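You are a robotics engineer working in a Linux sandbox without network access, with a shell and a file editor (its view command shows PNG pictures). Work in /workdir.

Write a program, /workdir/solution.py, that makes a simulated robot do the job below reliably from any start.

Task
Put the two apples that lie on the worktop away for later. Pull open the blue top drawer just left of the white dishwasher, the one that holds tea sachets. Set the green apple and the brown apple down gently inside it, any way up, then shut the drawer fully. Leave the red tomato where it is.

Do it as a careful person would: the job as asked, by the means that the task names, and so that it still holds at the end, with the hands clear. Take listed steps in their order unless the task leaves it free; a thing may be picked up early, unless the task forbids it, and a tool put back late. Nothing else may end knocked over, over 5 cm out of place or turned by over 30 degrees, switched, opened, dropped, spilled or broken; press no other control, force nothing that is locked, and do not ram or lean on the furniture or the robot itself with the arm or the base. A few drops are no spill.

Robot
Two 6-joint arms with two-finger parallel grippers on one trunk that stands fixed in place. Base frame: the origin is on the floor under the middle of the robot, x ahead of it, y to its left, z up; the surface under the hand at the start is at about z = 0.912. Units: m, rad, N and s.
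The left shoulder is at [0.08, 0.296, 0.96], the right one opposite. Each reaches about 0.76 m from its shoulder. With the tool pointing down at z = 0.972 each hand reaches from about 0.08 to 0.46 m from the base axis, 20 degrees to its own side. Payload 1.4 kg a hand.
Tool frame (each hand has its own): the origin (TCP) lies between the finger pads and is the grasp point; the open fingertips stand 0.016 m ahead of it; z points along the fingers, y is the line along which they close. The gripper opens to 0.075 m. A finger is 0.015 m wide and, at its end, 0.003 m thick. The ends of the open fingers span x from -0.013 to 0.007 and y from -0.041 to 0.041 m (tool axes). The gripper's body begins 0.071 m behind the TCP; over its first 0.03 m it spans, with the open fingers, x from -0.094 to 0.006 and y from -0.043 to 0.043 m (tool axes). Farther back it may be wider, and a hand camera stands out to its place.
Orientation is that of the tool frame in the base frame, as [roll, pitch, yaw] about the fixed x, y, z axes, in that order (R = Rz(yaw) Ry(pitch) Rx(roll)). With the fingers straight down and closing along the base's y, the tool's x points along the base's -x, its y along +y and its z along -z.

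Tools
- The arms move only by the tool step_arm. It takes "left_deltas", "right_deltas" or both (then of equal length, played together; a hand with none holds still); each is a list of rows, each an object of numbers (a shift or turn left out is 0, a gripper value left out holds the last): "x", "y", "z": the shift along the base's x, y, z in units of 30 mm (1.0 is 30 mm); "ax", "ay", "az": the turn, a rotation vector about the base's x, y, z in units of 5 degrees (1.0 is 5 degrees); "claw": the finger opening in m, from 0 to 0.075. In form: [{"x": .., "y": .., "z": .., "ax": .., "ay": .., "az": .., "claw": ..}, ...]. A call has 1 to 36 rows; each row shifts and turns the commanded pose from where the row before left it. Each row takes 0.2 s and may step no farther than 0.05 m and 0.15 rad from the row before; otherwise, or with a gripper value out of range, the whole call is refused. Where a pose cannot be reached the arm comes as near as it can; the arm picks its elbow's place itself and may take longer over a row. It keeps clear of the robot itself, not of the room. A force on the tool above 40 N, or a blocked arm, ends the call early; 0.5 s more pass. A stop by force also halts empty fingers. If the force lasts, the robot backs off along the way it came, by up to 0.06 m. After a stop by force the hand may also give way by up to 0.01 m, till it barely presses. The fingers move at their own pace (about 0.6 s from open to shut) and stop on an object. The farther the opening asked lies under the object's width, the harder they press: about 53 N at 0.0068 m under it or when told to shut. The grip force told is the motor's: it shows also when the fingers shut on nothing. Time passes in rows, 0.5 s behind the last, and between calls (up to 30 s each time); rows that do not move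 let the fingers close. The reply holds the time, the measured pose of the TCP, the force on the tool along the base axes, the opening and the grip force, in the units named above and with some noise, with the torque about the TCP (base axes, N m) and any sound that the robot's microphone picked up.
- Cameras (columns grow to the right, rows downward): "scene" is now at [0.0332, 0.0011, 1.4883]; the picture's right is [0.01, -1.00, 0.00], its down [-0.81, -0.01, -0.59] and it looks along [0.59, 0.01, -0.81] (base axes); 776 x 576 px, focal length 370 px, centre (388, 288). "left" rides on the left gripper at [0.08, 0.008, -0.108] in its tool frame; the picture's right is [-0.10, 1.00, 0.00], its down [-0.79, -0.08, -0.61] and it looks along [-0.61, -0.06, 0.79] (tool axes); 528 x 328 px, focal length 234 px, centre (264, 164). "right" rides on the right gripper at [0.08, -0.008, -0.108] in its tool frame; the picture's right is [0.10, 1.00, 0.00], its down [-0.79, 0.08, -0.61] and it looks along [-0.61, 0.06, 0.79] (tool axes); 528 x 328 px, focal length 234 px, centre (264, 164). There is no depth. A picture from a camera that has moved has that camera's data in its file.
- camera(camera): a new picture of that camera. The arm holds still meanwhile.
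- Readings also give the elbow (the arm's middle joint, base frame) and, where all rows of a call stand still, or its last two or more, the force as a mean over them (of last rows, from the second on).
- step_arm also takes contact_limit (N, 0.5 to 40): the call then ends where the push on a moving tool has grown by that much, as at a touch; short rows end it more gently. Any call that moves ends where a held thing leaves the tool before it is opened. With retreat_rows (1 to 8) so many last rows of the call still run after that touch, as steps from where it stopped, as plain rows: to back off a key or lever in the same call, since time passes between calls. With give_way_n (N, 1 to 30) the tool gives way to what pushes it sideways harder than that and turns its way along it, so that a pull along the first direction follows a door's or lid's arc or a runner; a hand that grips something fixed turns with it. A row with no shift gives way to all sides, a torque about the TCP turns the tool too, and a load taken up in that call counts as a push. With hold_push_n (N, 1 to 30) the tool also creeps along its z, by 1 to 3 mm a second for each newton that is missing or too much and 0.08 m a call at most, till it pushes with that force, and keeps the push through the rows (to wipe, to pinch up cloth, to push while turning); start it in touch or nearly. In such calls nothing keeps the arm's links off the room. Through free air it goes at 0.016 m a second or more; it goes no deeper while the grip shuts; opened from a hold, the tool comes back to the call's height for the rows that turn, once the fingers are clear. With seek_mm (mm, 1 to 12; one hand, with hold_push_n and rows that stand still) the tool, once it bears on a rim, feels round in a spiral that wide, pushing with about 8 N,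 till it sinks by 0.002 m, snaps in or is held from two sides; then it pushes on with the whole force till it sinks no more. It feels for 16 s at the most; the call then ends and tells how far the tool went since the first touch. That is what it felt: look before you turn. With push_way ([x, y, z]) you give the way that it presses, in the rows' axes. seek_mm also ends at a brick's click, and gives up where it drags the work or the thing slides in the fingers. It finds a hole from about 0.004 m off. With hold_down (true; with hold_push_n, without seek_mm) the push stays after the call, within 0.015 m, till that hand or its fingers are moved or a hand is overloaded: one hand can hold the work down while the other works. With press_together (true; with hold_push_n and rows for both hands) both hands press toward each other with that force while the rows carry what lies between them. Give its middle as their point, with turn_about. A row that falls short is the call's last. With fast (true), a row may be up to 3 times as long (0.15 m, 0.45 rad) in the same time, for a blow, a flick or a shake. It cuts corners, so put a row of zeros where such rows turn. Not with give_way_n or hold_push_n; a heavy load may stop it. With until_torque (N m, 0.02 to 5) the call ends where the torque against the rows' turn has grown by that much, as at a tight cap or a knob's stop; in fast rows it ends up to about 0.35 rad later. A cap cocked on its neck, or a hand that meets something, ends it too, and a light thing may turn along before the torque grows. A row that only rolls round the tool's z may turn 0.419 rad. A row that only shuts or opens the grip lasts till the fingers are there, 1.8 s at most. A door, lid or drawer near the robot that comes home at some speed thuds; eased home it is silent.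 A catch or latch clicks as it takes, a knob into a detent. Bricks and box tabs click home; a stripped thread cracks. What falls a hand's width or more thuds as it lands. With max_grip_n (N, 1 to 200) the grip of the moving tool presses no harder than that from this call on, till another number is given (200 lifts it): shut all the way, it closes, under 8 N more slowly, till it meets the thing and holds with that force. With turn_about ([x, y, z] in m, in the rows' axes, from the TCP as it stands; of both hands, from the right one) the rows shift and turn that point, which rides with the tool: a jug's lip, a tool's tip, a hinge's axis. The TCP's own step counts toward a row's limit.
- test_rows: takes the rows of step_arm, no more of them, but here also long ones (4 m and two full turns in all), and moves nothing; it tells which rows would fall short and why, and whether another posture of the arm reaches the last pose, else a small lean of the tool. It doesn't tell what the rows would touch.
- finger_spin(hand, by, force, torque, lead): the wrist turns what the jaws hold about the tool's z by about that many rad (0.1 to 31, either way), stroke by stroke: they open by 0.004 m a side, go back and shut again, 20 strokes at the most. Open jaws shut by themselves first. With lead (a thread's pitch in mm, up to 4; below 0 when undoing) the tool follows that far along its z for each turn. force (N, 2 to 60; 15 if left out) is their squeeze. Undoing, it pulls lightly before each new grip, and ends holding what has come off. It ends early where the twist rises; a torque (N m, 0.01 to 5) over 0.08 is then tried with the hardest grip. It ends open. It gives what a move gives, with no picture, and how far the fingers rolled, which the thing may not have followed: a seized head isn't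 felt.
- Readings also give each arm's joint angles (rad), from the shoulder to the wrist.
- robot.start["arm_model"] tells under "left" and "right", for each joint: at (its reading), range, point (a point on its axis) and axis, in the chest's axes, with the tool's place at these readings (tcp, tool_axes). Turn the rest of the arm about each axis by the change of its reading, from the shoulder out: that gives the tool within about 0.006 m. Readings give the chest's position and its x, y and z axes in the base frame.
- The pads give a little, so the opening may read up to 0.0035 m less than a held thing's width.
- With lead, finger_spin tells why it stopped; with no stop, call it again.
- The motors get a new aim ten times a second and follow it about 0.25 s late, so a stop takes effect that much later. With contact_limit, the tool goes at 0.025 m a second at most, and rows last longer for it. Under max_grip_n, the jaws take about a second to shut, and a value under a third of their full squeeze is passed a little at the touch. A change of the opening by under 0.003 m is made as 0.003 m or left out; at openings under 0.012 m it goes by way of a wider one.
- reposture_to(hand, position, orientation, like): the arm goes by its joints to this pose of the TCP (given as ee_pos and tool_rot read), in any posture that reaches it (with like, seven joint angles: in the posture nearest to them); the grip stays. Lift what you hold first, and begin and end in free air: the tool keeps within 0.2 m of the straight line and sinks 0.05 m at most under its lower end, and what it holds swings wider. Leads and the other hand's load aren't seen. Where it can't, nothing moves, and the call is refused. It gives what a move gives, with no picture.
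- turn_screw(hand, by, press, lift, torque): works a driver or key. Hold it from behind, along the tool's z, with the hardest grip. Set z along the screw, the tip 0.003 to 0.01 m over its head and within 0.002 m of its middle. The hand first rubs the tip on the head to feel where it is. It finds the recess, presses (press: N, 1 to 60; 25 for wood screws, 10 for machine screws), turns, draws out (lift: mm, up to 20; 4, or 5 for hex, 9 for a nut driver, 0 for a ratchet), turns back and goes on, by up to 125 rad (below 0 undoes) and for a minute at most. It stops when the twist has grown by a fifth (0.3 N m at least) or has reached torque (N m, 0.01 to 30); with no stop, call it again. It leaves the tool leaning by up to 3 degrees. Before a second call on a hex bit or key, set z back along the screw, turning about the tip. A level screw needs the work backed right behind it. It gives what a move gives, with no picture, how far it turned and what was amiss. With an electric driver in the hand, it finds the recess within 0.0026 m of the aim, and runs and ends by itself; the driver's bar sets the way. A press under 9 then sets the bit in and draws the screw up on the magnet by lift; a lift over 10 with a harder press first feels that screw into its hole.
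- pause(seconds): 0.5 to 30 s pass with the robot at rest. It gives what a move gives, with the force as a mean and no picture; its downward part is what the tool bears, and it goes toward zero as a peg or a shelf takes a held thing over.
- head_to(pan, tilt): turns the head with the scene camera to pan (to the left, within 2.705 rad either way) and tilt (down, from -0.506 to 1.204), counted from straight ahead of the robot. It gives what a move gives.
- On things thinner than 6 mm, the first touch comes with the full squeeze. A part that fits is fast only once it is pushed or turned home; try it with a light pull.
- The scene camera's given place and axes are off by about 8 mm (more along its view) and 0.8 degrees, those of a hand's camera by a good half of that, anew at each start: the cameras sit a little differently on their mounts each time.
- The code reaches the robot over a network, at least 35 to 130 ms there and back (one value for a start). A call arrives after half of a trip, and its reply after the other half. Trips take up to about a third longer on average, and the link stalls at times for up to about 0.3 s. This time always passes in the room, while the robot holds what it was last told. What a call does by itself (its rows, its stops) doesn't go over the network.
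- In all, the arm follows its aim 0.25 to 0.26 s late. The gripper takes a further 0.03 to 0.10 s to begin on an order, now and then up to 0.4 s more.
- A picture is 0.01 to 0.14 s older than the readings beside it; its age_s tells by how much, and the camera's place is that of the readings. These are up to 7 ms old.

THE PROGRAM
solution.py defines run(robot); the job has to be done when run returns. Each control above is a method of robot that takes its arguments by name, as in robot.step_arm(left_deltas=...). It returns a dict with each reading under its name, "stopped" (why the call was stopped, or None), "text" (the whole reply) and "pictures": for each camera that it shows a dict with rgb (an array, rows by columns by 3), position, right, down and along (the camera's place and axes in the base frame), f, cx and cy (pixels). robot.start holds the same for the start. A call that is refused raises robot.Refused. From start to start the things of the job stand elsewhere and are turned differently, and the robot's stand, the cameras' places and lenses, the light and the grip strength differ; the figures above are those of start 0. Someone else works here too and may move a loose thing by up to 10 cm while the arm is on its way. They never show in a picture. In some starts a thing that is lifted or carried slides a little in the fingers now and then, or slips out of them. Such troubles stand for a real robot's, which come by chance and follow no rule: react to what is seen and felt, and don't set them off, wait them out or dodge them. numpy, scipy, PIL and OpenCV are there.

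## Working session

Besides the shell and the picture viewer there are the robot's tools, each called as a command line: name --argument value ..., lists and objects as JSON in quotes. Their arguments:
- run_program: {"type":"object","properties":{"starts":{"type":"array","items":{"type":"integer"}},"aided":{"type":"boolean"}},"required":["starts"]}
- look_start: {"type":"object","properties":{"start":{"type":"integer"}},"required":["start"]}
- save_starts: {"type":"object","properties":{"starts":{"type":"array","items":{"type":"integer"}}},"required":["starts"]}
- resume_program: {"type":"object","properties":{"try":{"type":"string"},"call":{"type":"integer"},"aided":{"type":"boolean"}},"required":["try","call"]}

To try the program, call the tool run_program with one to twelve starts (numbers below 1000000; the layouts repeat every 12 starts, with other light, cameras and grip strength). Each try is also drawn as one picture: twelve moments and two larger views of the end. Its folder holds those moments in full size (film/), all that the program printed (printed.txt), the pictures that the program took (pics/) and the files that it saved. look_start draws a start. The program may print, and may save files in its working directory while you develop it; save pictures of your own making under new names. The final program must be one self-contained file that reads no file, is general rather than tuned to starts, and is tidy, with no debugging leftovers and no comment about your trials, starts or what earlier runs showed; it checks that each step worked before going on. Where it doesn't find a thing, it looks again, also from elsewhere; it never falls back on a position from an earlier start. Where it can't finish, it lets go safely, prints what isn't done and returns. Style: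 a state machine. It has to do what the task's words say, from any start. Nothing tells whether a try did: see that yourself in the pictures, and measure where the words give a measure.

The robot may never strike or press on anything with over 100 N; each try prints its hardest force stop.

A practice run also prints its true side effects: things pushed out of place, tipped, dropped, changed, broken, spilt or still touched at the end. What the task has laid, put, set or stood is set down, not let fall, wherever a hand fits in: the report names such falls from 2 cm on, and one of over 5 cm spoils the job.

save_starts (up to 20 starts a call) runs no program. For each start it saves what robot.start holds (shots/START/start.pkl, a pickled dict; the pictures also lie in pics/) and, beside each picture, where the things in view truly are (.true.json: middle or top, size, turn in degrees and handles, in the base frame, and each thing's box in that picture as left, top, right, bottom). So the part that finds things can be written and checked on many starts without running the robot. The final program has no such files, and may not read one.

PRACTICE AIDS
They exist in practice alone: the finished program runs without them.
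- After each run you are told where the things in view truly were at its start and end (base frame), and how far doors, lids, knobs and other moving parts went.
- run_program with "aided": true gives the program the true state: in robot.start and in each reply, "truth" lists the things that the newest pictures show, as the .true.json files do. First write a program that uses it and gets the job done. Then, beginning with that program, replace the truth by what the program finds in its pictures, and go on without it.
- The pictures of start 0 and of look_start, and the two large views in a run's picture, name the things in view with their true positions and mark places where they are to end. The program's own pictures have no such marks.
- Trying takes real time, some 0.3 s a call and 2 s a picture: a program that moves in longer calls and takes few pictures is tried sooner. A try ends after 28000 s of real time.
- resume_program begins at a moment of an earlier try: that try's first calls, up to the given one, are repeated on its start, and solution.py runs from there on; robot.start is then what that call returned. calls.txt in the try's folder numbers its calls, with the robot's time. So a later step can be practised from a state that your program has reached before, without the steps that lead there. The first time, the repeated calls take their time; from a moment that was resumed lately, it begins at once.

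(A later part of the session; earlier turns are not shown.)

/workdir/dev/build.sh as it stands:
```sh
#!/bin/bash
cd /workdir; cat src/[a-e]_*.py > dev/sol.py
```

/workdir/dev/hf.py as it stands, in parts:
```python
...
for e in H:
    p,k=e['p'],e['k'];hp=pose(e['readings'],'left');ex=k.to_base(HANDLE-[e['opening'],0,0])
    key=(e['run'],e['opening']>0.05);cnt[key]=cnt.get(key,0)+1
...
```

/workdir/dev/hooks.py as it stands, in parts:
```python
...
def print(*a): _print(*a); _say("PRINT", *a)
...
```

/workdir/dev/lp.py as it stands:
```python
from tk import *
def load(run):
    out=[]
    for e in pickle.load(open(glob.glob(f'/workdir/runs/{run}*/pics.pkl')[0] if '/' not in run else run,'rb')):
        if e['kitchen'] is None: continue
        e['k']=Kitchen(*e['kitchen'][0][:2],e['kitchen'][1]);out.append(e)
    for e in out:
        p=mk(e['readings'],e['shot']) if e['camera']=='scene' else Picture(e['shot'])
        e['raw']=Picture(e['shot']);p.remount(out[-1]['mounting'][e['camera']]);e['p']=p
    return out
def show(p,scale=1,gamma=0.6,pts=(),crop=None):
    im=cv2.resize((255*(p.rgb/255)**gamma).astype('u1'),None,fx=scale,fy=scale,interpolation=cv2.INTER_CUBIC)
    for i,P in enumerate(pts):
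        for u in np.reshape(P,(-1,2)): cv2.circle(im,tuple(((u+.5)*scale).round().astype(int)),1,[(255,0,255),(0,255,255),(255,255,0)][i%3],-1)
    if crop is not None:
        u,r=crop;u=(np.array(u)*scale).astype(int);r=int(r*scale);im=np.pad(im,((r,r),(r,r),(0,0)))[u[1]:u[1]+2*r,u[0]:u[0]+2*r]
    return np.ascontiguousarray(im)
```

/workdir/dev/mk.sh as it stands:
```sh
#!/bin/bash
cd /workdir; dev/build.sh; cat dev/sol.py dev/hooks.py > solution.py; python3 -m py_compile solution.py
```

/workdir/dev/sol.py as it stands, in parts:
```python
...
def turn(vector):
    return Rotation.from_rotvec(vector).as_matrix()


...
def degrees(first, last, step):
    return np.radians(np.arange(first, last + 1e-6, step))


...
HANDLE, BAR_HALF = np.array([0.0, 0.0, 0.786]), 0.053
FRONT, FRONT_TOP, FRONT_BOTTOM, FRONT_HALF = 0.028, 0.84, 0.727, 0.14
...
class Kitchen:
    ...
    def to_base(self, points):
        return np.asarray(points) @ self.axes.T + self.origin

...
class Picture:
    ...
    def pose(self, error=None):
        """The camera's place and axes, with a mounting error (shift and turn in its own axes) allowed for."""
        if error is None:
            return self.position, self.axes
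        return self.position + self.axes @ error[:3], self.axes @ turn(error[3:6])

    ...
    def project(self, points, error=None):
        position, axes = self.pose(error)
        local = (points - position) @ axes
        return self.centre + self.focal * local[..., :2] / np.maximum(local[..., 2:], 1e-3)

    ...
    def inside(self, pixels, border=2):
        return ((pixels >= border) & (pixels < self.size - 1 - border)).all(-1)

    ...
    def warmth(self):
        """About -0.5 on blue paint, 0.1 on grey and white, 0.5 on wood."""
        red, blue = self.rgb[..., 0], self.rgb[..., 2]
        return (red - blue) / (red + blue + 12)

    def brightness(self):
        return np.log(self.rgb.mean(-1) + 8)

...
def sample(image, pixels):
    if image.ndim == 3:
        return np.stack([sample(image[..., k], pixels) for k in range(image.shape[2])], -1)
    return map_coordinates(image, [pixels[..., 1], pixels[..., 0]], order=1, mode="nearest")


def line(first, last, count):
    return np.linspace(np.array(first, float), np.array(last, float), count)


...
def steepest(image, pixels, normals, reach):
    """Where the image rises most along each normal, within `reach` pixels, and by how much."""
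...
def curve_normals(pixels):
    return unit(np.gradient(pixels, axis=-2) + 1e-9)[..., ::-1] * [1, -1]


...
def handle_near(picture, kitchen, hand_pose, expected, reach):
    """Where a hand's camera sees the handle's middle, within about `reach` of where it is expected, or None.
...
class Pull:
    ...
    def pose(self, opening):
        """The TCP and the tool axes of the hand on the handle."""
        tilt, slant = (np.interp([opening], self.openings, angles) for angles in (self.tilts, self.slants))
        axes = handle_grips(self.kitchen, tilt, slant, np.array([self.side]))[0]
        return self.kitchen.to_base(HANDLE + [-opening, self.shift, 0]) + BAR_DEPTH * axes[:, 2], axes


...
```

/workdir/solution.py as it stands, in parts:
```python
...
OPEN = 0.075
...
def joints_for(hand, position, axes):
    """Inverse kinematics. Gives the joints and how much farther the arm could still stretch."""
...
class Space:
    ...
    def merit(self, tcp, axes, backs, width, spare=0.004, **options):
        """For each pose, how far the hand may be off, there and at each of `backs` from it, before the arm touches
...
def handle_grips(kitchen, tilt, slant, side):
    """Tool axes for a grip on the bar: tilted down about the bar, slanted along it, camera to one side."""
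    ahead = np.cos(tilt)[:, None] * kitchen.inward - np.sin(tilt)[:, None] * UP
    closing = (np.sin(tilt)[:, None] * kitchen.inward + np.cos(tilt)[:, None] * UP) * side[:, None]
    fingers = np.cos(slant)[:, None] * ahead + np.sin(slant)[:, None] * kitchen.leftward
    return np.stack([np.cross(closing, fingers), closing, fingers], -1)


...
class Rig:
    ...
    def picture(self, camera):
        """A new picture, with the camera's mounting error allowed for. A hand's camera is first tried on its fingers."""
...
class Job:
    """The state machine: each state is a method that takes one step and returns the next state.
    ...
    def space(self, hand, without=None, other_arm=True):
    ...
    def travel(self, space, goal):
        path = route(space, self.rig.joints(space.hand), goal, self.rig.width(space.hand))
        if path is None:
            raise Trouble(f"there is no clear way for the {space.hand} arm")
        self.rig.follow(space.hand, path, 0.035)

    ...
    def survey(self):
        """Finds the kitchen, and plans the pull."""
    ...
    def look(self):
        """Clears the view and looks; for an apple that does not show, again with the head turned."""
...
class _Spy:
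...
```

View /workdir/dev/m1.png

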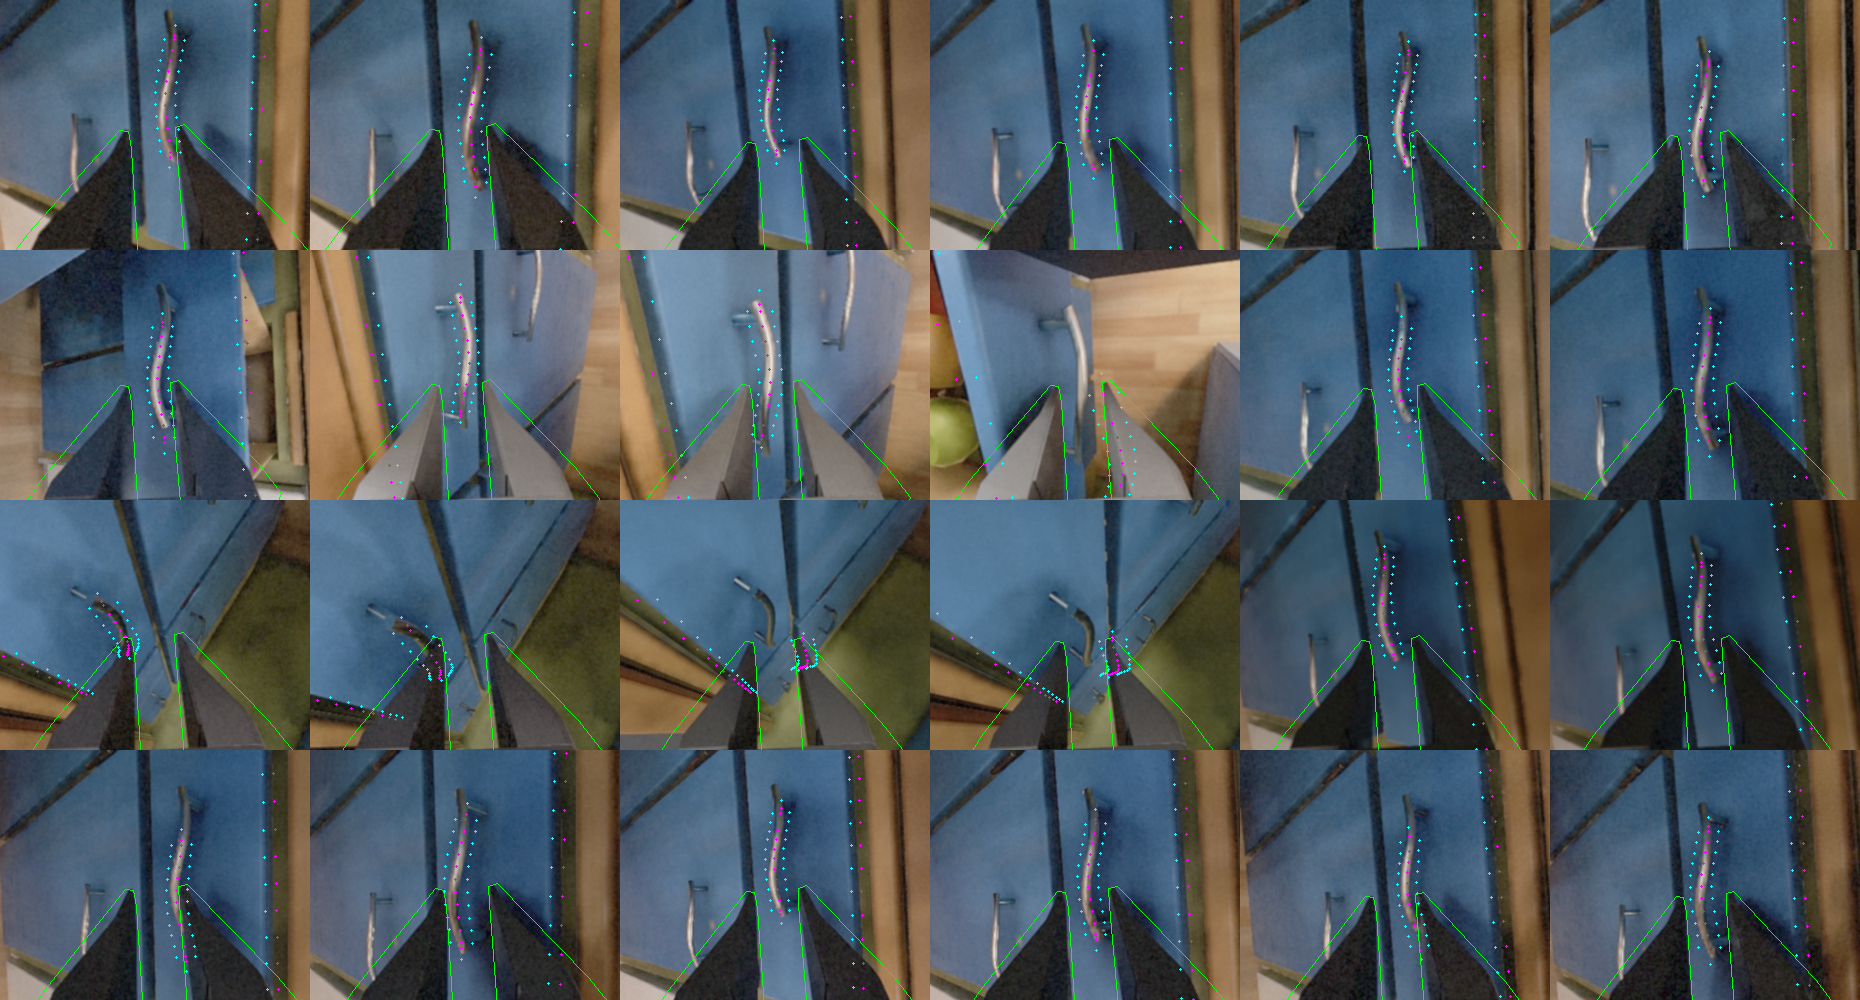

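```bash
cd /workdir; python3 - <<'E'
import json,glob
for f in glob.glob('shots/0/pics/*scene.true.json'):
    for t in json.load(open(f)) if isinstance(json.load(open(f)),list) else json.load(open(f)).get('things',[]):
        if 'drawer' in t['name']: print(t)
E
```

```text
{'name': 'toaster drawer', 'centre': [0.811, -0.109, 0.771], 'handles': [[0.661, 0.041, 0.786]], 'moves': 'slides', 'axis': [-0.71, 0.71, 0.0], 'now': 0.0, 'shut_open': [0.0, 0.34], 'box': [353, 197, 437, 283]}
```

```bash
cd /workdir/dev; cat > x.py <<'E'
from lp import *
H=pickle.load(open('hp.pkl','rb'));ims=[]
for r,n in (('009_start11',15),('009_start5',14),('012_start8',14)):
    e=[e for e in H if e['run']==r and e['n']==n][0];p=e['raw']
    im=show(p,3,0.45);ims.append(im[:800,450:1150])
cv2.imwrite('m2.png',np.hstack(ims)[...,::-1])
E
python3 x.py
```

```text
(no output)
```

View /workdir/dev/m2.png

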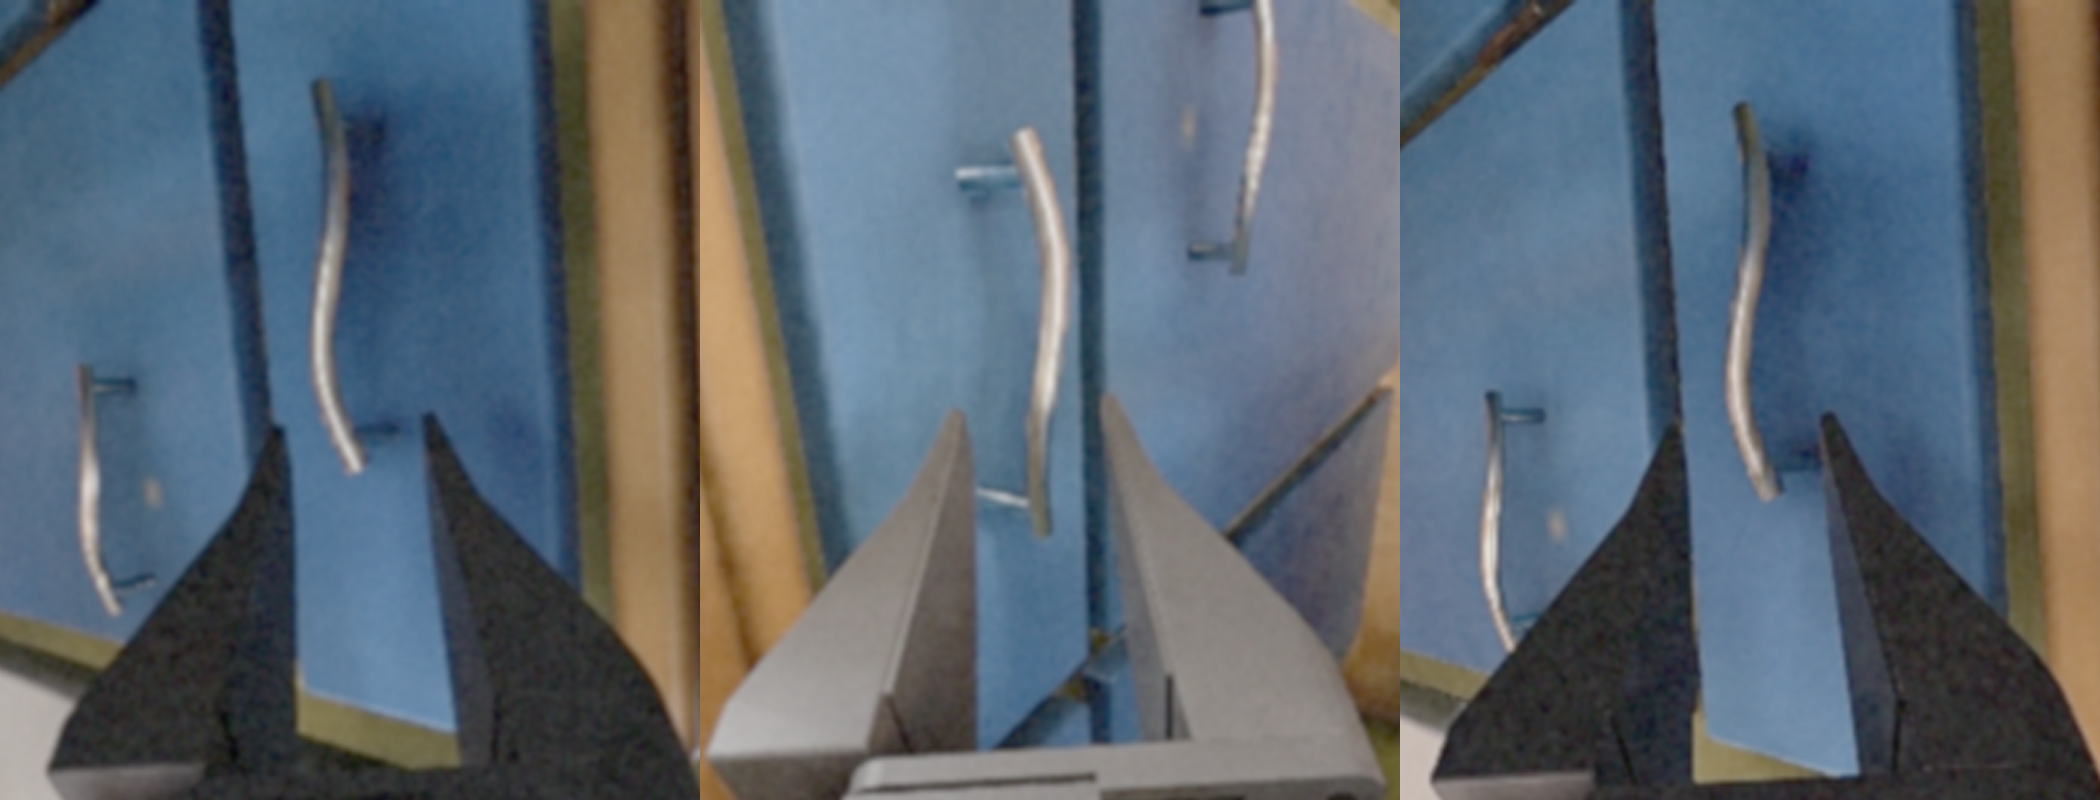

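```bash
cd /workdir/dev; cat > bs.py <<'E'
from lp import *
import sol
sol.BAR_HALF=0.062
H=pickle.load(open('hp.pkl','rb'));obs=[];cnt={}
def proj(p,k,ex,v,P): return p.project(ex+v[:3]+(P@k.axes.T)@turn(v[3:6]))
for e in H:
    if e['run'] in('012_start1','012_start3') or e['opening']>0.05: continue
    cnt[e['run']]=cnt.get(e['run'],0)+1
    if cnt[e['run']]>4: continue
    p,k=e['p'],e['k'];hp=pose(e['readings'],'left');ex=k.to_base(HANDLE)
    o=handle_near(p,k,hp,ex,0.03);sc=handle_near.score
    v=np.concatenate([o-ex,hp[1]@np.radians(sc[1])])
    w=p.warmth();B=np.clip((w-np.percentile(w,12)-0.1)/0.3,0,1);hid=cv2.dilate(sc[3],np.ones((3,3)))
    n,lab=cv2.connectedComponents(((B>0.4)&(hid==0)).astype('u1'))
    c=p.project(o).round().astype(int);L=np.bincount(lab[c[1]-4:c[1]+5,c[0]-4:c[0]+5].ravel())[1:].argmax()+1
    m=lab==L
    if (cv2.dilate(m.astype('u1'),np.ones((3,3)))&hid).any(): print('touch',e['run'],e['n']);continue
    rows=np.where(m.any(1))[0];cen=np.array([[np.where(m[r])[0].mean(),r] for r in rows]);wid=m[rows].sum(1)
    ends=np.array([cen[:4].mean(0)-[0,1.5],cen[-4:].mean(0)+[0,1.5]])
    ok=wid<np.median(wid)*1.5;ok[:3]=ok[-3:]=False
    E=[]
    for a,b,ac,img in (((FRONT+.017,-.13,FRONT_TOP),(FRONT+.017,.13,FRONT_TOP),(0.5,0,1),B),((FRONT,-.13,FRONT_BOTTOM),(FRONT,.13,FRONT_BOTTOM),(0,0,1),p.brightness()),((FRONT,-FRONT_HALF,.735),(FRONT,-FRONT_HALF,.83),(0,-1,0),B)):
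        P=line(a,b,30)-HANDLE;u=proj(p,k,ex,v,P);nr=curve_normals(u);nr*=np.sign(((proj(p,k,ex,v,P+0.001*np.array(ac))-u)*nr).sum(-1,keepdims=True))
        f,r=steepest(img,u,nr,9);g=(r>0.12)&p.inside(f,4)&(sample(hid,f)==0)&(sample(hid,u)==0)&(f[:,1]<255)
        E.append((P[g],f[g],nr[g]))
    obs.append(dict(p=p,k=k,ex=ex,v=v,cen=cen[ok][::3],ends=ends,E=E,e=e,hp=hp))
print(len(obs))
def bar(sh,l):
    x=(l/0.06)**2;return np.stack([sh[1]*x+sh[2]*x**2+sh[3]*x**3,l,0*l],-1)
def res(o,v,sh):
    a=(o['p'],o['k'],o['ex'],v);u=proj(*a,bar(sh,np.linspace(-sh[0],sh[0],40)))
    if u[0,1]>u[-1,1]: u=u[::-1]
    r=[np.interp(o['cen'][:,1],u[:,1],u[:,0])-o['cen'][:,0],2*(u[[0,-1]]-o['ends']).ravel()]
    for (P,f,nr),dz in zip(o['E'],([sh[4],0,sh[5]],[sh[6],0,sh[7]],[sh[6],0,0])): r.append(((proj(*a,P+dz)-f)*nr).sum(-1))
    return np.concatenate(r+[v[:3]/0.015,v[3:]/0.07])
def cost(x): return np.concatenate([res(o,x[8+6*i:14+6*i],x[:8]) for i,o in enumerate(obs)]+[x[4:8]/0.0005])
x=np.concatenate([[0.062,0.02,-0.01,0,0,0,0,0]]+[o['v'] for o in obs])
r=least_squares(cost,x,x_scale=0.01,loss='soft_l1',max_nfev=30);x=r.x;print(x[:8],np.median(abs(r.fun)))
print(bar(x,np.linspace(0,x[0],9))[:,:2].T)
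for i,o in enumerate(obs):
    v=x[8+6*i:14+6*i];print(o['e']['run'],o['e']['n'],(v[:3]@o['hp'][1]*1000).round(),np.degrees(v[3:]@o['hp'][1]).round(1),[len(q[0]) for q in o['E']],abs(res(o,v,x[:8])).mean().round(2))
E
python3 bs.py
```

```text
touch 008_start0 13
touch 009_start2 14
touch 009_start5 16
touch 009_start6 17
touch 012_start4 17
touch 012_start7 14
touch 012_start7 19
touch 012_start8 17
touch 012_start9 14
touch 012_start9 17
touch 012_start9 31
13
[ 0.0618  0.042  -0.0443  0.0103 -0.0001 -0.01    0.0003  0.0002] 0.6481528414732651
[[0.     0.0007 0.0026 0.0053 0.0082 0.0105 0.0115 0.0105 0.0071]
 [0.     0.0077 0.0155 0.0232 0.0309 0.0386 0.0464 0.0541 0.0618]]
008_start0 16 [-13.   4. -14.] [ 4.9 -0.4 -0.6] [14, 14, 0] 1.62
009_start11 15 [-10. -10.  -1.] [2.  2.8 0.3] [18, 16, 0] 1.46
009_start11 17 [ -7. -11.   2.] [2.5 3.2 0.4] [17, 11, 0] 1.71
009_start2 17 [ -8.   7. -15.] [ 5.3  1.4 -0.4] [17, 11, 0] 1.85
009_start2 30 [ -7.   7. -15.] [ 5.6  1.9 -0.1] [19, 12, 0] 1.69
009_start2 33 [-10.   7. -15.] [ 5.4  1.3 -0.3] [18, 7, 0] 1.95
009_start5 14 [12.  6. -9.] [-3.3  0.9 -3.9] [14, 23, 0] 1.91
009_start6 14 [-14.   1. -17.] [3.8 1.8 0.7] [18, 15, 0] 1.77
012_start4 14 [-11.  -9.  -6.] [2.2 3.7 6. ] [19, 16, 0] 1.81
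012_start7 28 [-16.  12. -26.] [7.3 1.  0.3] [17, 20, 0] 1.51
012_start7 31 [-12.  10. -23.] [6.7 1.5 0.1] [14, 14, 0] 1.99
012_start8 14 [-14.  -3. -11.] [3.9 2.3 0.7] [18, 15, 0] 1.52
012_start9 33 [-12.   6. -21.] [6.3 3.6 3.7] [18, 16, 0] 1.75
```

```bash
cd /workdir/dev; python3 - <<'E'
s=open('bs.py').read()
s=s[:s.index("def bar(sh")]
s=s.replace("if (cv2.dilate(m.astype('u1'),np.ones((3,3)))&hid).any(): print('touch',e['run'],e['n']);continue","touch=(cv2.dilate(m.astype('u1'),np.ones((3,3)))&hid).any()")
s=s.replace("ok[:3]=ok[-3:]=False","ok[:3]=ok[-3:]=False;ok&=~(touch&(rows>115))").replace("ends=ends,","ends=ends,touch=touch,wid=wid,")
s=s.replace("or e['opening']>0.05","or e['run']=='009_start5' and e['opening']>0.05").replace("ex=k.to_base(HANDLE)","ex=k.to_base(HANDLE-[e['opening'],0,0])").replace(">4: continue",">5: continue")
s=s.replace("((FRONT,-FRONT_HALF,.735),(FRONT,-FRONT_HALF,.83),(0,-1,0),B)","((FRONT,-FRONT_HALF,.735),(FRONT,-FRONT_HALF,.83),(0,-1,0),B)").replace("(f[:,1]<255)","(f[:,1]<265)").replace("nr,9)","nr,16)")
s+='''
def bar(sh,l):
    x=l/0.06;X=np.stack([x,x**2,x**3,x**4],-1);return np.stack([X@sh[1:5],l,X@sh[5:9]],-1)
def res(o,v,sh):
    a=(o['p'],o['k'],o['ex'],v);u=proj(*a,bar(sh,np.linspace(-sh[0],sh[0],40)))
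    if u[0,1]>u[-1,1]: u=u[::-1]
    r=[np.interp(o['cen'][:,1],u[:,1],u[:,0])-o['cen'][:,0],2*(u[[0,-1]]-o['ends']).ravel()[:2 if o['touch'] else 4]]
    for (P,f,nr),dz in zip(o['E'],([sh[9],0,sh[10]],[sh[11],0,sh[12]],[sh[11],sh[13],0])): r.append(((proj(*a,P+dz)-f)*nr).sum(-1))
    return np.concatenate(r+[v[:3]/0.01,v[3:]/0.06])
N=14
def cost(x): return np.concatenate([res(o,x[N+6*i:N+6+6*i],x[:N]) for i,o in enumerate(obs)]+[x[9:N]/0.003])
x=np.concatenate([[0.062,0,0.02,0,-0.01],np.zeros(9)]+[o['v'] for o in obs])
r=least_squares(cost,x,x_scale=0.01,loss='soft_l1',max_nfev=25);x=r.x;print(x[:N],np.median(abs(r.fun)))
print(bar(x,np.linspace(-x[0],x[0],11)).T)
for i,o in enumerate(obs):
    v=x[N+6*i:N+6+6*i];print(o['e']['run'],o['e']['n'],(v[:3]@o['hp'][1]*1000).round(),np.degrees(v[3:]@o['hp'][1]).round(1),[len(q[0]) for q in o['E']],abs(res(o,v,x[:N])).mean().round(2),o['touch'],np.percentile(o['wid'],[20,80]))
'''
open('bs.py','w').write(s)
E
time python3 bs.py
```

```text
27
[ 0.0565  0.012   0.0153 -0.0136 -0.0181  0.0043 -0.0033 -0.0085  0.0098 -0.001  -0.0028 -0.0003 -0.0023  0.0056] 0.6497066927727799
[[-0.0006 -0.0004 -0.0013 -0.002  -0.0016  0.      0.0027  0.0056  0.0074  0.0061 -0.0008]
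 [-0.0565 -0.0452 -0.0339 -0.0226 -0.0113  0.      0.0113  0.0226  0.0339  0.0452  0.0565]
 [ 0.0077  0.0016 -0.001  -0.0015 -0.0009  0.      0.0007  0.0009  0.0009  0.0009  0.0018]]
008_start0 13 [-8.  9. 12.] [ 3.8  5.8 -3. ] [15, 21, 15] 0.94 True [ 9. 11.]
008_start0 16 [-6.  7. 12.] [ 3.2  3.7 -2.4] [14, 17, 0] 0.96 False [10. 13.]
009_start11 15 [-7. -9. 29.] [ 0.3  8.  -1.6] [18, 17, 14] 1.28 False [6. 9.]
009_start11 17 [-2. -8. 29.] [ 0.1  9.9 -2.5] [17, 16, 0] 1.07 False [ 8. 11.]
009_start2 14 [-7. 11. 10.] [ 1.7  8.4 -4.8] [19, 16, 2] 1.01 True [ 8. 11.]
009_start2 17 [-4.  9.  9.] [ 2.1  7.9 -3.6] [17, 15, 0] 0.91 False [10. 12.]
009_start2 30 [-3.  9. 10.] [ 2.2 12.  -4.4] [19, 17, 2] 1.25 False [ 8. 10.]
009_start2 33 [-5.  9. 10.] [ 2.8  9.4 -3.7] [18, 14, 0] 1.28 False [ 9. 13.]
009_start2 46 [-4.  9. 11.] [ 2.3  6.5 -3.7] [18, 17, 8] 0.89 False [ 8. 10.]
009_start5 14 [-12.   1.   8.] [-1.  -0.8 -3.2] [14, 23, 0] 0.68 False [ 6. 10.]
009_start5 16 [-9.  1.  8.] [-1.5 -1.1 -3.5] [14, 23, 0] 0.95 True [ 6. 12.]
009_start6 14 [-11.   4.  12.] [ 1.6  5.7 -2. ] [18, 16, 13] 0.92 False [ 6. 10.]
009_start6 17 [-7.  3.  9.] [ 1.8 10.8 -2.9] [17, 14, 0] 1.5 True [ 8.  12.4]
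012_start4 14 [-7. -9. 24.] [-1.1  7.9  2.3] [19, 15, 12] 1.54 False [ 8. 10.]
012_start4 17 [-3. -9. 27.] [-0.4  9.4  3. ] [19, 13, 0] 1.46 True [ 9. 12.]
012_start7 14 [-20.  17.   1.] [ 4.2  2.3 -1. ] [17, 19, 0] 1.18 True [ 6. 10.]
012_start7 19 [-10.  10.   5.] [ 4.3  2.6 -3. ] [14, 14, 0] 0.91 True [ 7. 11.]
012_start7 28 [-13.  15.   2.] [ 5.2  6.3 -2.2] [17, 20, 1] 0.78 False [ 6. 10.]
012_start7 31 [-8. 13.  3.] [ 4.3  6.  -2.1] [14, 14, 0] 0.92 False [ 9. 11.]
012_start7 41 [-14.  16.   1.] [ 5.1  6.6 -2.2] [17, 20, 0] 1.02 False [ 5. 10.]
012_start8 14 [-11.  -1.  19.] [ 1.8  7.8 -1.7] [18, 15, 14] 0.87 False [6. 9.]
012_start8 17 [-6. -2. 20.] [ 3.   9.3 -1.3] [17, 15, 0] 1.53 True [ 6. 11.]
012_start9 14 [-15.  12.  11.] [3.4 3.3 2.4] [20, 16, 0] 0.6 True [ 5. 10.]
012_start9 17 [-7.  7.  5.] [ 2.3 11.1 -1.3] [18, 14, 0] 1.46 True [ 7. 11.]
012_start9 31 [-17.  10.   5.] [4.2 5.4 1.8] [20, 19, 6] 0.93 True [5. 8.]
012_start9 33 [-9.  8.  7.] [3.  8.9 0.3] [18, 16, 0] 1.06 False [ 6. 10.]
012_start9 44 [-15.  11.   7.] [3.6 7.7 0.7] [20, 23, 14] 1.39 False [5. 9.]
real	0m39.486s
user	0m39.190s
sys	0m2.214s
```

```bash
cd /workdir; ./dev/mk.sh; cat >> solution.py <<'E'

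def run(robot):
    job = _JOB[0] = Job(_Spy(robot))
    try:
        job.survey(); job.look()
        k = job.kitchen
        for tilt, slant, off, l in ((25,35,0.14,-0.04),(25,35,0.08,-0.03),(10,35,0.12,-0.04),(0,35,0.1,-0.04),(45,30,0.16,-0.05),(45,25,0.08,-0.02),(60,10,0.14,-0.03),(68,5,0.1,-0.03),(55,10,0.065,-0.012),(40,0,0.14,-0.03),(20,10,0.13,-0.03),(20,10,0.06,-0.03)):
            axes = handle_grips(k, np.radians([tilt]), np.radians([slant]), np.array([1]))
            tcp = k.to_base(HANDLE + [0, l, 0]) - off * axes[:, :, 2]
            m = job.space("left").merit(tcp, axes, [0], OPEN)[0]
            print(tilt, slant, off, round(float(m), 3))
            if m > 0.02:
                try:
                    job.travel(job.space("left"), joints_for("left", tcp[0], axes[0])[0]); job.rig.picture("left")
                except Trouble as t: print(t)
    except Exception:
        print(_tb.format_exc()[-600:])
    finally:
        _pickle.dump(_PICS, open("pics.pkl", "wb"))
E
```

```text
(no output)
```

run_program --starts '[1]' --aided true

```text
start 1: the program crashed; ended at 0 s after 0 calls; force stops 0; side effects: none; picture: runs/013_start1/film.png
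truly, at the start (base frame, m): toaster drawer middle [0.776, -0.145, 0.771], slid to 0.0 (shut 0.0, open 0.34); greening apple middle [0.457, -0.482, 0.94], turned -49.0 degrees; russet apple middle [0.294, -0.554, 0.94], turned 50.0 degrees; dishwasher start button middle [0.194, -0.448, 0.806], slid to -0.0 (shut 0.0, open 0.002); dishwasher cancel button middle [0.24, -0.402, 0.806], slid to -0.0 (shut 0.0, open 0.002); dishwasher quick button middle [0.296, -0.346, 0.806], slid to -0.0 (shut 0.0, open 0.002); plum tomato middle [0.408, -0.648, 0.932], turned -134.0 degrees; dishwasher normal button middle [0.325, -0.317, 0.806], slid to -0.0 (shut 0.0, open 0.002); dishwasher heavy button middle [0.353, -0.289, 0.806], slid to -0.0 (shut 0.0, open 0.002); disposer switch middle [0.038, -0.626, 0.791], turned to -24.0 degrees (shut -24.0, open 24.0)
truly, at the end (base frame, m): toaster drawer middle [0.776, -0.145, 0.771], slid to 0.0 (shut 0.0, open 0.34); greening apple middle [0.457, -0.482, 0.94], turned -49.0 degrees; russet apple middle [0.294, -0.554, 0.94], turned 50.0 degrees; dishwasher start button middle [0.194, -0.448, 0.806], slid to -0.0 (shut 0.0, open 0.002); dishwasher cancel button middle [0.24, -0.402, 0.806], slid to -0.0 (shut 0.0, open 0.002); dishwasher quick button middle [0.296, -0.346, 0.806], slid to -0.0 (shut 0.0, open 0.002); plum tomato middle [0.408, -0.648, 0.932], turned -134.0 degrees; dishwasher normal button middle [0.325, -0.317, 0.806], slid to -0.0 (shut 0.0, open 0.002); dishwasher heavy button middle [0.353, -0.289, 0.806], slid to -0.0 (shut 0.0, open 0.002); disposer switch middle [0.038, -0.626, 0.791], turned to -24.0 degrees (shut -24.0, open 24.0)
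truly, parts that move: toaster drawer slides from 0 (shut) to 340 (open) mm: 0 at the start, 0 to 0 on the way, 0 at the end; dishwasher start button slides from 0 (shut) to 2 (open) mm: -0 at the start, -0 to -0 on the way, -0 at the end; dishwasher cancel button slides from 0 (shut) to 2 (open) mm: -0 at the start, -0 to -0 on the way, -0 at the end; dishwasher quick button slides from 0 (shut) to 2 (open) mm: -0 at the start, -0 to -0 on the way, -0 at the end; dishwasher normal button slides from 0 (shut) to 2 (open) mm: -0 at the start, -0 to -0 on the way, -0 at the end; dishwasher heavy button slides from 0 (shut) to 2 (open) mm: -0 at the start, -0 to -0 on the way, -0 at the end; disposer switch turns from -24 (shut) to 24 (open) degrees: -24 at the start, -24 to -24 on the way, -24 at the end
Traceback (most recent call last):
  File "solution.py", line 1468, in <module>
    _watch("handle_shift", lambda o, *a: (o, getattr(handle_shift, "score", "")))
    ~~~~~~^^^^^^^^^^^^^^^^^^^^^^^^^^^^^^^^^^^^^^^^^^^^^^^^^^^^^^^^^^^^^^^^^^^^^^^
  File "solution.py", line 1459, in _watch
    f = globals()[name]
        ~~~~~~~~~^^^^^^
KeyError: 'handle_shift'
```

```bash
cd /workdir; NEW='_watch("handle_near", lambda o, *a: (None if o is None else ((o - _JOB[0].kitchen.to_base(HANDLE - [_JOB[0].opening, 0, 0])) @ a[2][1] * 1000).round(1), getattr(handle_near, "score", "")[:2]))'; python3 - "$NEW" <<'E'
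import sys,re
for f in ('dev/hooks.py','solution.py'):
    s=open(f).read();s=re.sub(r'_watch\("handle_shift".*',lambda m:sys.argv[1],s);open(f,'w').write(s)
E
cd /tmp && python3 -c "
import runpy; runpy.run_path('/workdir/solution.py')" && echo ok
```

```text
ok
```

run_program --starts '[1]' --aided true

```text
start 1: the program ran to its end; ended at 21 s after 12 calls; force stops 0; side effects: none; picture: runs/014_start1/film.png
truly, at the start (base frame, m): toaster drawer middle [0.776, -0.145, 0.771], slid to 0.0 (shut 0.0, open 0.34); greening apple middle [0.457, -0.482, 0.94], turned -49.0 degrees; russet apple middle [0.294, -0.554, 0.94], turned 50.0 degrees; dishwasher start button middle [0.194, -0.448, 0.806], slid to -0.0 (shut 0.0, open 0.002); dishwasher cancel button middle [0.24, -0.402, 0.806], slid to -0.0 (shut 0.0, open 0.002); dishwasher quick button middle [0.296, -0.346, 0.806], slid to -0.0 (shut 0.0, open 0.002); plum tomato middle [0.408, -0.648, 0.932], turned -134.0 degrees; dishwasher normal button middle [0.325, -0.317, 0.806], slid to -0.0 (shut 0.0, open 0.002); dishwasher heavy button middle [0.353, -0.289, 0.806], slid to -0.0 (shut 0.0, open 0.002); disposer switch middle [0.038, -0.626, 0.791], turned to -24.0 degrees (shut -24.0, open 24.0)
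truly, at the end (base frame, m): toaster drawer middle [0.776, -0.145, 0.771], slid to 0.0 (shut 0.0, open 0.34); greening apple middle [0.457, -0.482, 0.94], turned -49.0 degrees; russet apple middle [0.294, -0.554, 0.94], turned 50.0 degrees; dishwasher heavy button middle [0.353, -0.289, 0.806], slid to -0.0 (shut 0.0, open 0.002); plum tomato middle [0.408, -0.648, 0.932], turned -134.0 degrees; dishwasher start button middle [0.194, -0.448, 0.806], slid to -0.0 (shut 0.0, open 0.002); dishwasher cancel button middle [0.24, -0.402, 0.806], slid to -0.0 (shut 0.0, open 0.002); dishwasher normal button middle [0.325, -0.317, 0.806], slid to -0.0 (shut 0.0, open 0.002); small pull-out board middle [0.81, -0.178, 0.858], slid to 0.0 (shut 0.0, open 0.3); dishwasher quick button middle [0.296, -0.346, 0.806], slid to -0.0 (shut 0.0, open 0.002); microwave stop key middle [0.873, -0.117, 0.963], slid to -0.0 (shut 0.0, open 0.002); microwave start key middle [0.863, -0.159, 0.963], slid to -0.0 (shut 0.0, open 0.002); microwave zero key middle [0.868, -0.138, 0.985], slid to -0.0 (shut 0.0, open 0.002); browning dial middle [0.765, -0.315, 0.954], turned to 90.0 degrees (shut 0.0, open 180.0); microwave seven key middle [0.873, -0.117, 1.008], slid to -0.0 (shut 0.0, open 0.002); microwave eight key middle [0.868, -0.138, 1.008], slid to -0.0 (shut 0.0, open 0.002)
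truly, parts that move: toaster drawer slides from 0 (shut) to 340 (open) mm: 0 at the start, 0 to 0 on the way, 0 at the end; dishwasher start button slides from 0 (shut) to 2 (open) mm: -0 at the start, -0 to -0 on the way, -0 at the end; dishwasher cancel button slides from 0 (shut) to 2 (open) mm: -0 at the start, -0 to -0 on the way, -0 at the end; dishwasher quick button slides from 0 (shut) to 2 (open) mm: -0 at the start, -0 to -0 on the way, -0 at the end; dishwasher normal button slides from 0 (shut) to 2 (open) mm: -0 at the start, -0 to -0 on the way, -0 at the end; dishwasher heavy button slides from 0 (shut) to 2 (open) mm: -0 at the start, -0 to -0 on the way, -0 at the end; disposer switch turns from -24 (shut) to 24 (open) degrees: -24 at the start, -24 to -24 on the way, -24 at the end; small pull-out board slides from 0 (shut) to 300 (open) mm: 0 at the start, 0 to 0 on the way, 0 at the end
25 35 0.14 0.04
n.py", line 1496, in run
    job.travel(job.space("left"), joints_for("left", tcp[0], axes[0])[0]); job.rig.picture("left")
                                                                           ~~~~~~~~~~~~~~~^^^^^^^^
  File "solution.py", line 1013, in picture
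    picture = Picture(self.robot.camera(camera=camera)["pictures"][camera])
                      ~~~~~~~~~~~~~~~~~^^^^^^^^^^^^^^^
  File "solution.py", line 1441, in call
    tag = f"{s.n} {'<'.join(names[:-1] if names[-1]=='run' else names)}"
                                          ~~~~~^^^^
IndexError: list index out of range
```

```bash
cd /workdir; sed -i "s/names\[-1\]=='run'/names[-1:]==['run']/" solution.py dev/hooks.py; grep -c "names\[-1:\]" solution.py
```

```text
1
```

run_program --starts '[1]'

```text
start 1: the program ran to its end; ended at 37 s after 28 calls; force stops 0; side effects: none; picture: runs/015_start1/film.png
truly, at the start (base frame, m): toaster drawer middle [0.776, -0.145, 0.771], slid to 0.0 (shut 0.0, open 0.34); greening apple middle [0.457, -0.482, 0.94], turned -49.0 degrees; russet apple middle [0.294, -0.554, 0.94], turned 50.0 degrees; dishwasher start button middle [0.194, -0.448, 0.806], slid to -0.0 (shut 0.0, open 0.002); dishwasher cancel button middle [0.24, -0.402, 0.806], slid to -0.0 (shut 0.0, open 0.002); dishwasher quick button middle [0.296, -0.346, 0.806], slid to -0.0 (shut 0.0, open 0.002); plum tomato middle [0.408, -0.648, 0.932], turned -134.0 degrees; dishwasher normal button middle [0.325, -0.317, 0.806], slid to -0.0 (shut 0.0, open 0.002); dishwasher heavy button middle [0.353, -0.289, 0.806], slid to -0.0 (shut 0.0, open 0.002); disposer switch middle [0.038, -0.626, 0.791], turned to -24.0 degrees (shut -24.0, open 24.0)
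truly, at the end (base frame, m): toaster drawer middle [0.776, -0.145, 0.771], slid to 0.0 (shut 0.0, open 0.34); greening apple middle [0.457, -0.482, 0.94], turned -49.0 degrees; russet apple middle [0.294, -0.554, 0.94], turned 50.0 degrees; small pull-out board middle [0.81, -0.178, 0.858], slid to 0.0 (shut 0.0, open 0.3); plum tomato middle [0.408, -0.648, 0.932], turned -134.0 degrees; dishwasher start button middle [0.194, -0.448, 0.806], slid to -0.0 (shut 0.0, open 0.002); dishwasher cancel button middle [0.24, -0.402, 0.806], slid to -0.0 (shut 0.0, open 0.002); dishwasher quick button middle [0.296, -0.346, 0.806], slid to -0.0 (shut 0.0, open 0.002); microwave stop key middle [0.873, -0.117, 0.963], slid to -0.0 (shut 0.0, open 0.002); toaster cupboard door middle [0.651, -0.019, 0.409], turned to 0.0 degrees (shut 0.0, open 90.0); dishwasher heavy button middle [0.353, -0.289, 0.806], slid to -0.0 (shut 0.0, open 0.002); dishwasher normal button middle [0.325, -0.317, 0.806], slid to -0.0 (shut 0.0, open 0.002); microwave zero key middle [0.868, -0.138, 0.985], slid to -0.0 (shut 0.0, open 0.002); microwave seven key middle [0.873, -0.117, 1.008], slid to -0.0 (shut 0.0, open 0.002); microwave eight key middle [0.868, -0.138, 1.008], slid to -0.0 (shut 0.0, open 0.002); microwave nine key middle [0.863, -0.159, 1.008], slid to -0.0 (shut 0.0, open 0.002)
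truly, parts that move: toaster drawer slides from 0 (shut) to 340 (open) mm: 0 at the start, 0 to 0 on the way, 0 at the end; dishwasher start button slides from 0 (shut) to 2 (open) mm: -0 at the start, -0 to -0 on the way, -0 at the end; dishwasher cancel button slides from 0 (shut) to 2 (open) mm: -0 at the start, -0 to -0 on the way, -0 at the end; dishwasher quick button slides from 0 (shut) to 2 (open) mm: -0 at the start, -0 to -0 on the way, -0 at the end; dishwasher normal button slides from 0 (shut) to 2 (open) mm: -0 at the start, -0 to -0 on the way, -0 at the end; dishwasher heavy button slides from 0 (shut) to 2 (open) mm: -0 at the start, -0 to -0 on the way, -0 at the end; disposer switch turns from -24 (shut) to 24 (open) degrees: -24 at the start, -24 to -24 on the way, -24 at the end; small pull-out board slides from 0 (shut) to 300 (open) mm: 0 at the start, 0 to 0 on the way, 0 at the end
25 35 0.14 0.04
25 35 0.08 0.037
10 35 0.12 0.039
0 35 0.1 -inf
45 30 0.16 0.04
45 25 0.08 0.03
60 10 0.14 0.04
68 5 0.1 0.01
55 10 0.065 0.02
40 0 0.14 0.04
20 10 0.13 0.04
20 10 0.06 0.04
```

```bash
cd /workdir/dev; cat > x.py <<'E'
from lp import *
H=[e for e in load('015') if e['camera']=='left'];ims=[]
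for e in H:
    p,k=e['p'],e['k']
    P=np.vstack([line((FRONT,-.14,z),(FRONT,.14,z),15) for z in (FRONT_TOP,FRONT_BOTTOM)]+[line((FRONT,l,FRONT_BOTTOM),(FRONT,l,FRONT_TOP),8) for l in (-.14,.14)]+[HANDLE[None]])
    ims.append(show(p,2,0.45,pts=[p.project(k.to_base(P))])[:560,300:760])
cv2.imwrite('m2.png',np.vstack([np.hstack(ims[:5]),np.hstack(ims[5:])])[...,::-1])
E
python3 x.py
```

```text
Traceback (most recent call last):
  File "/workdir/dev/x.py", line 7, in <module>
    cv2.imwrite('m2.png',np.vstack([np.hstack(ims[:5]),np.hstack(ims[5:])])[...,::-1])
                         ~~~~~~~~~^^^^^^^^^^^^^^^^^^^^^^^^^^^^^^^^^^^^^^^^^
ValueError: all the input array dimensions except for the concatenation axis must match exactly, but along dimension 1, the array at index 0 has size 2300 and the array at index 1 has size 1840
```

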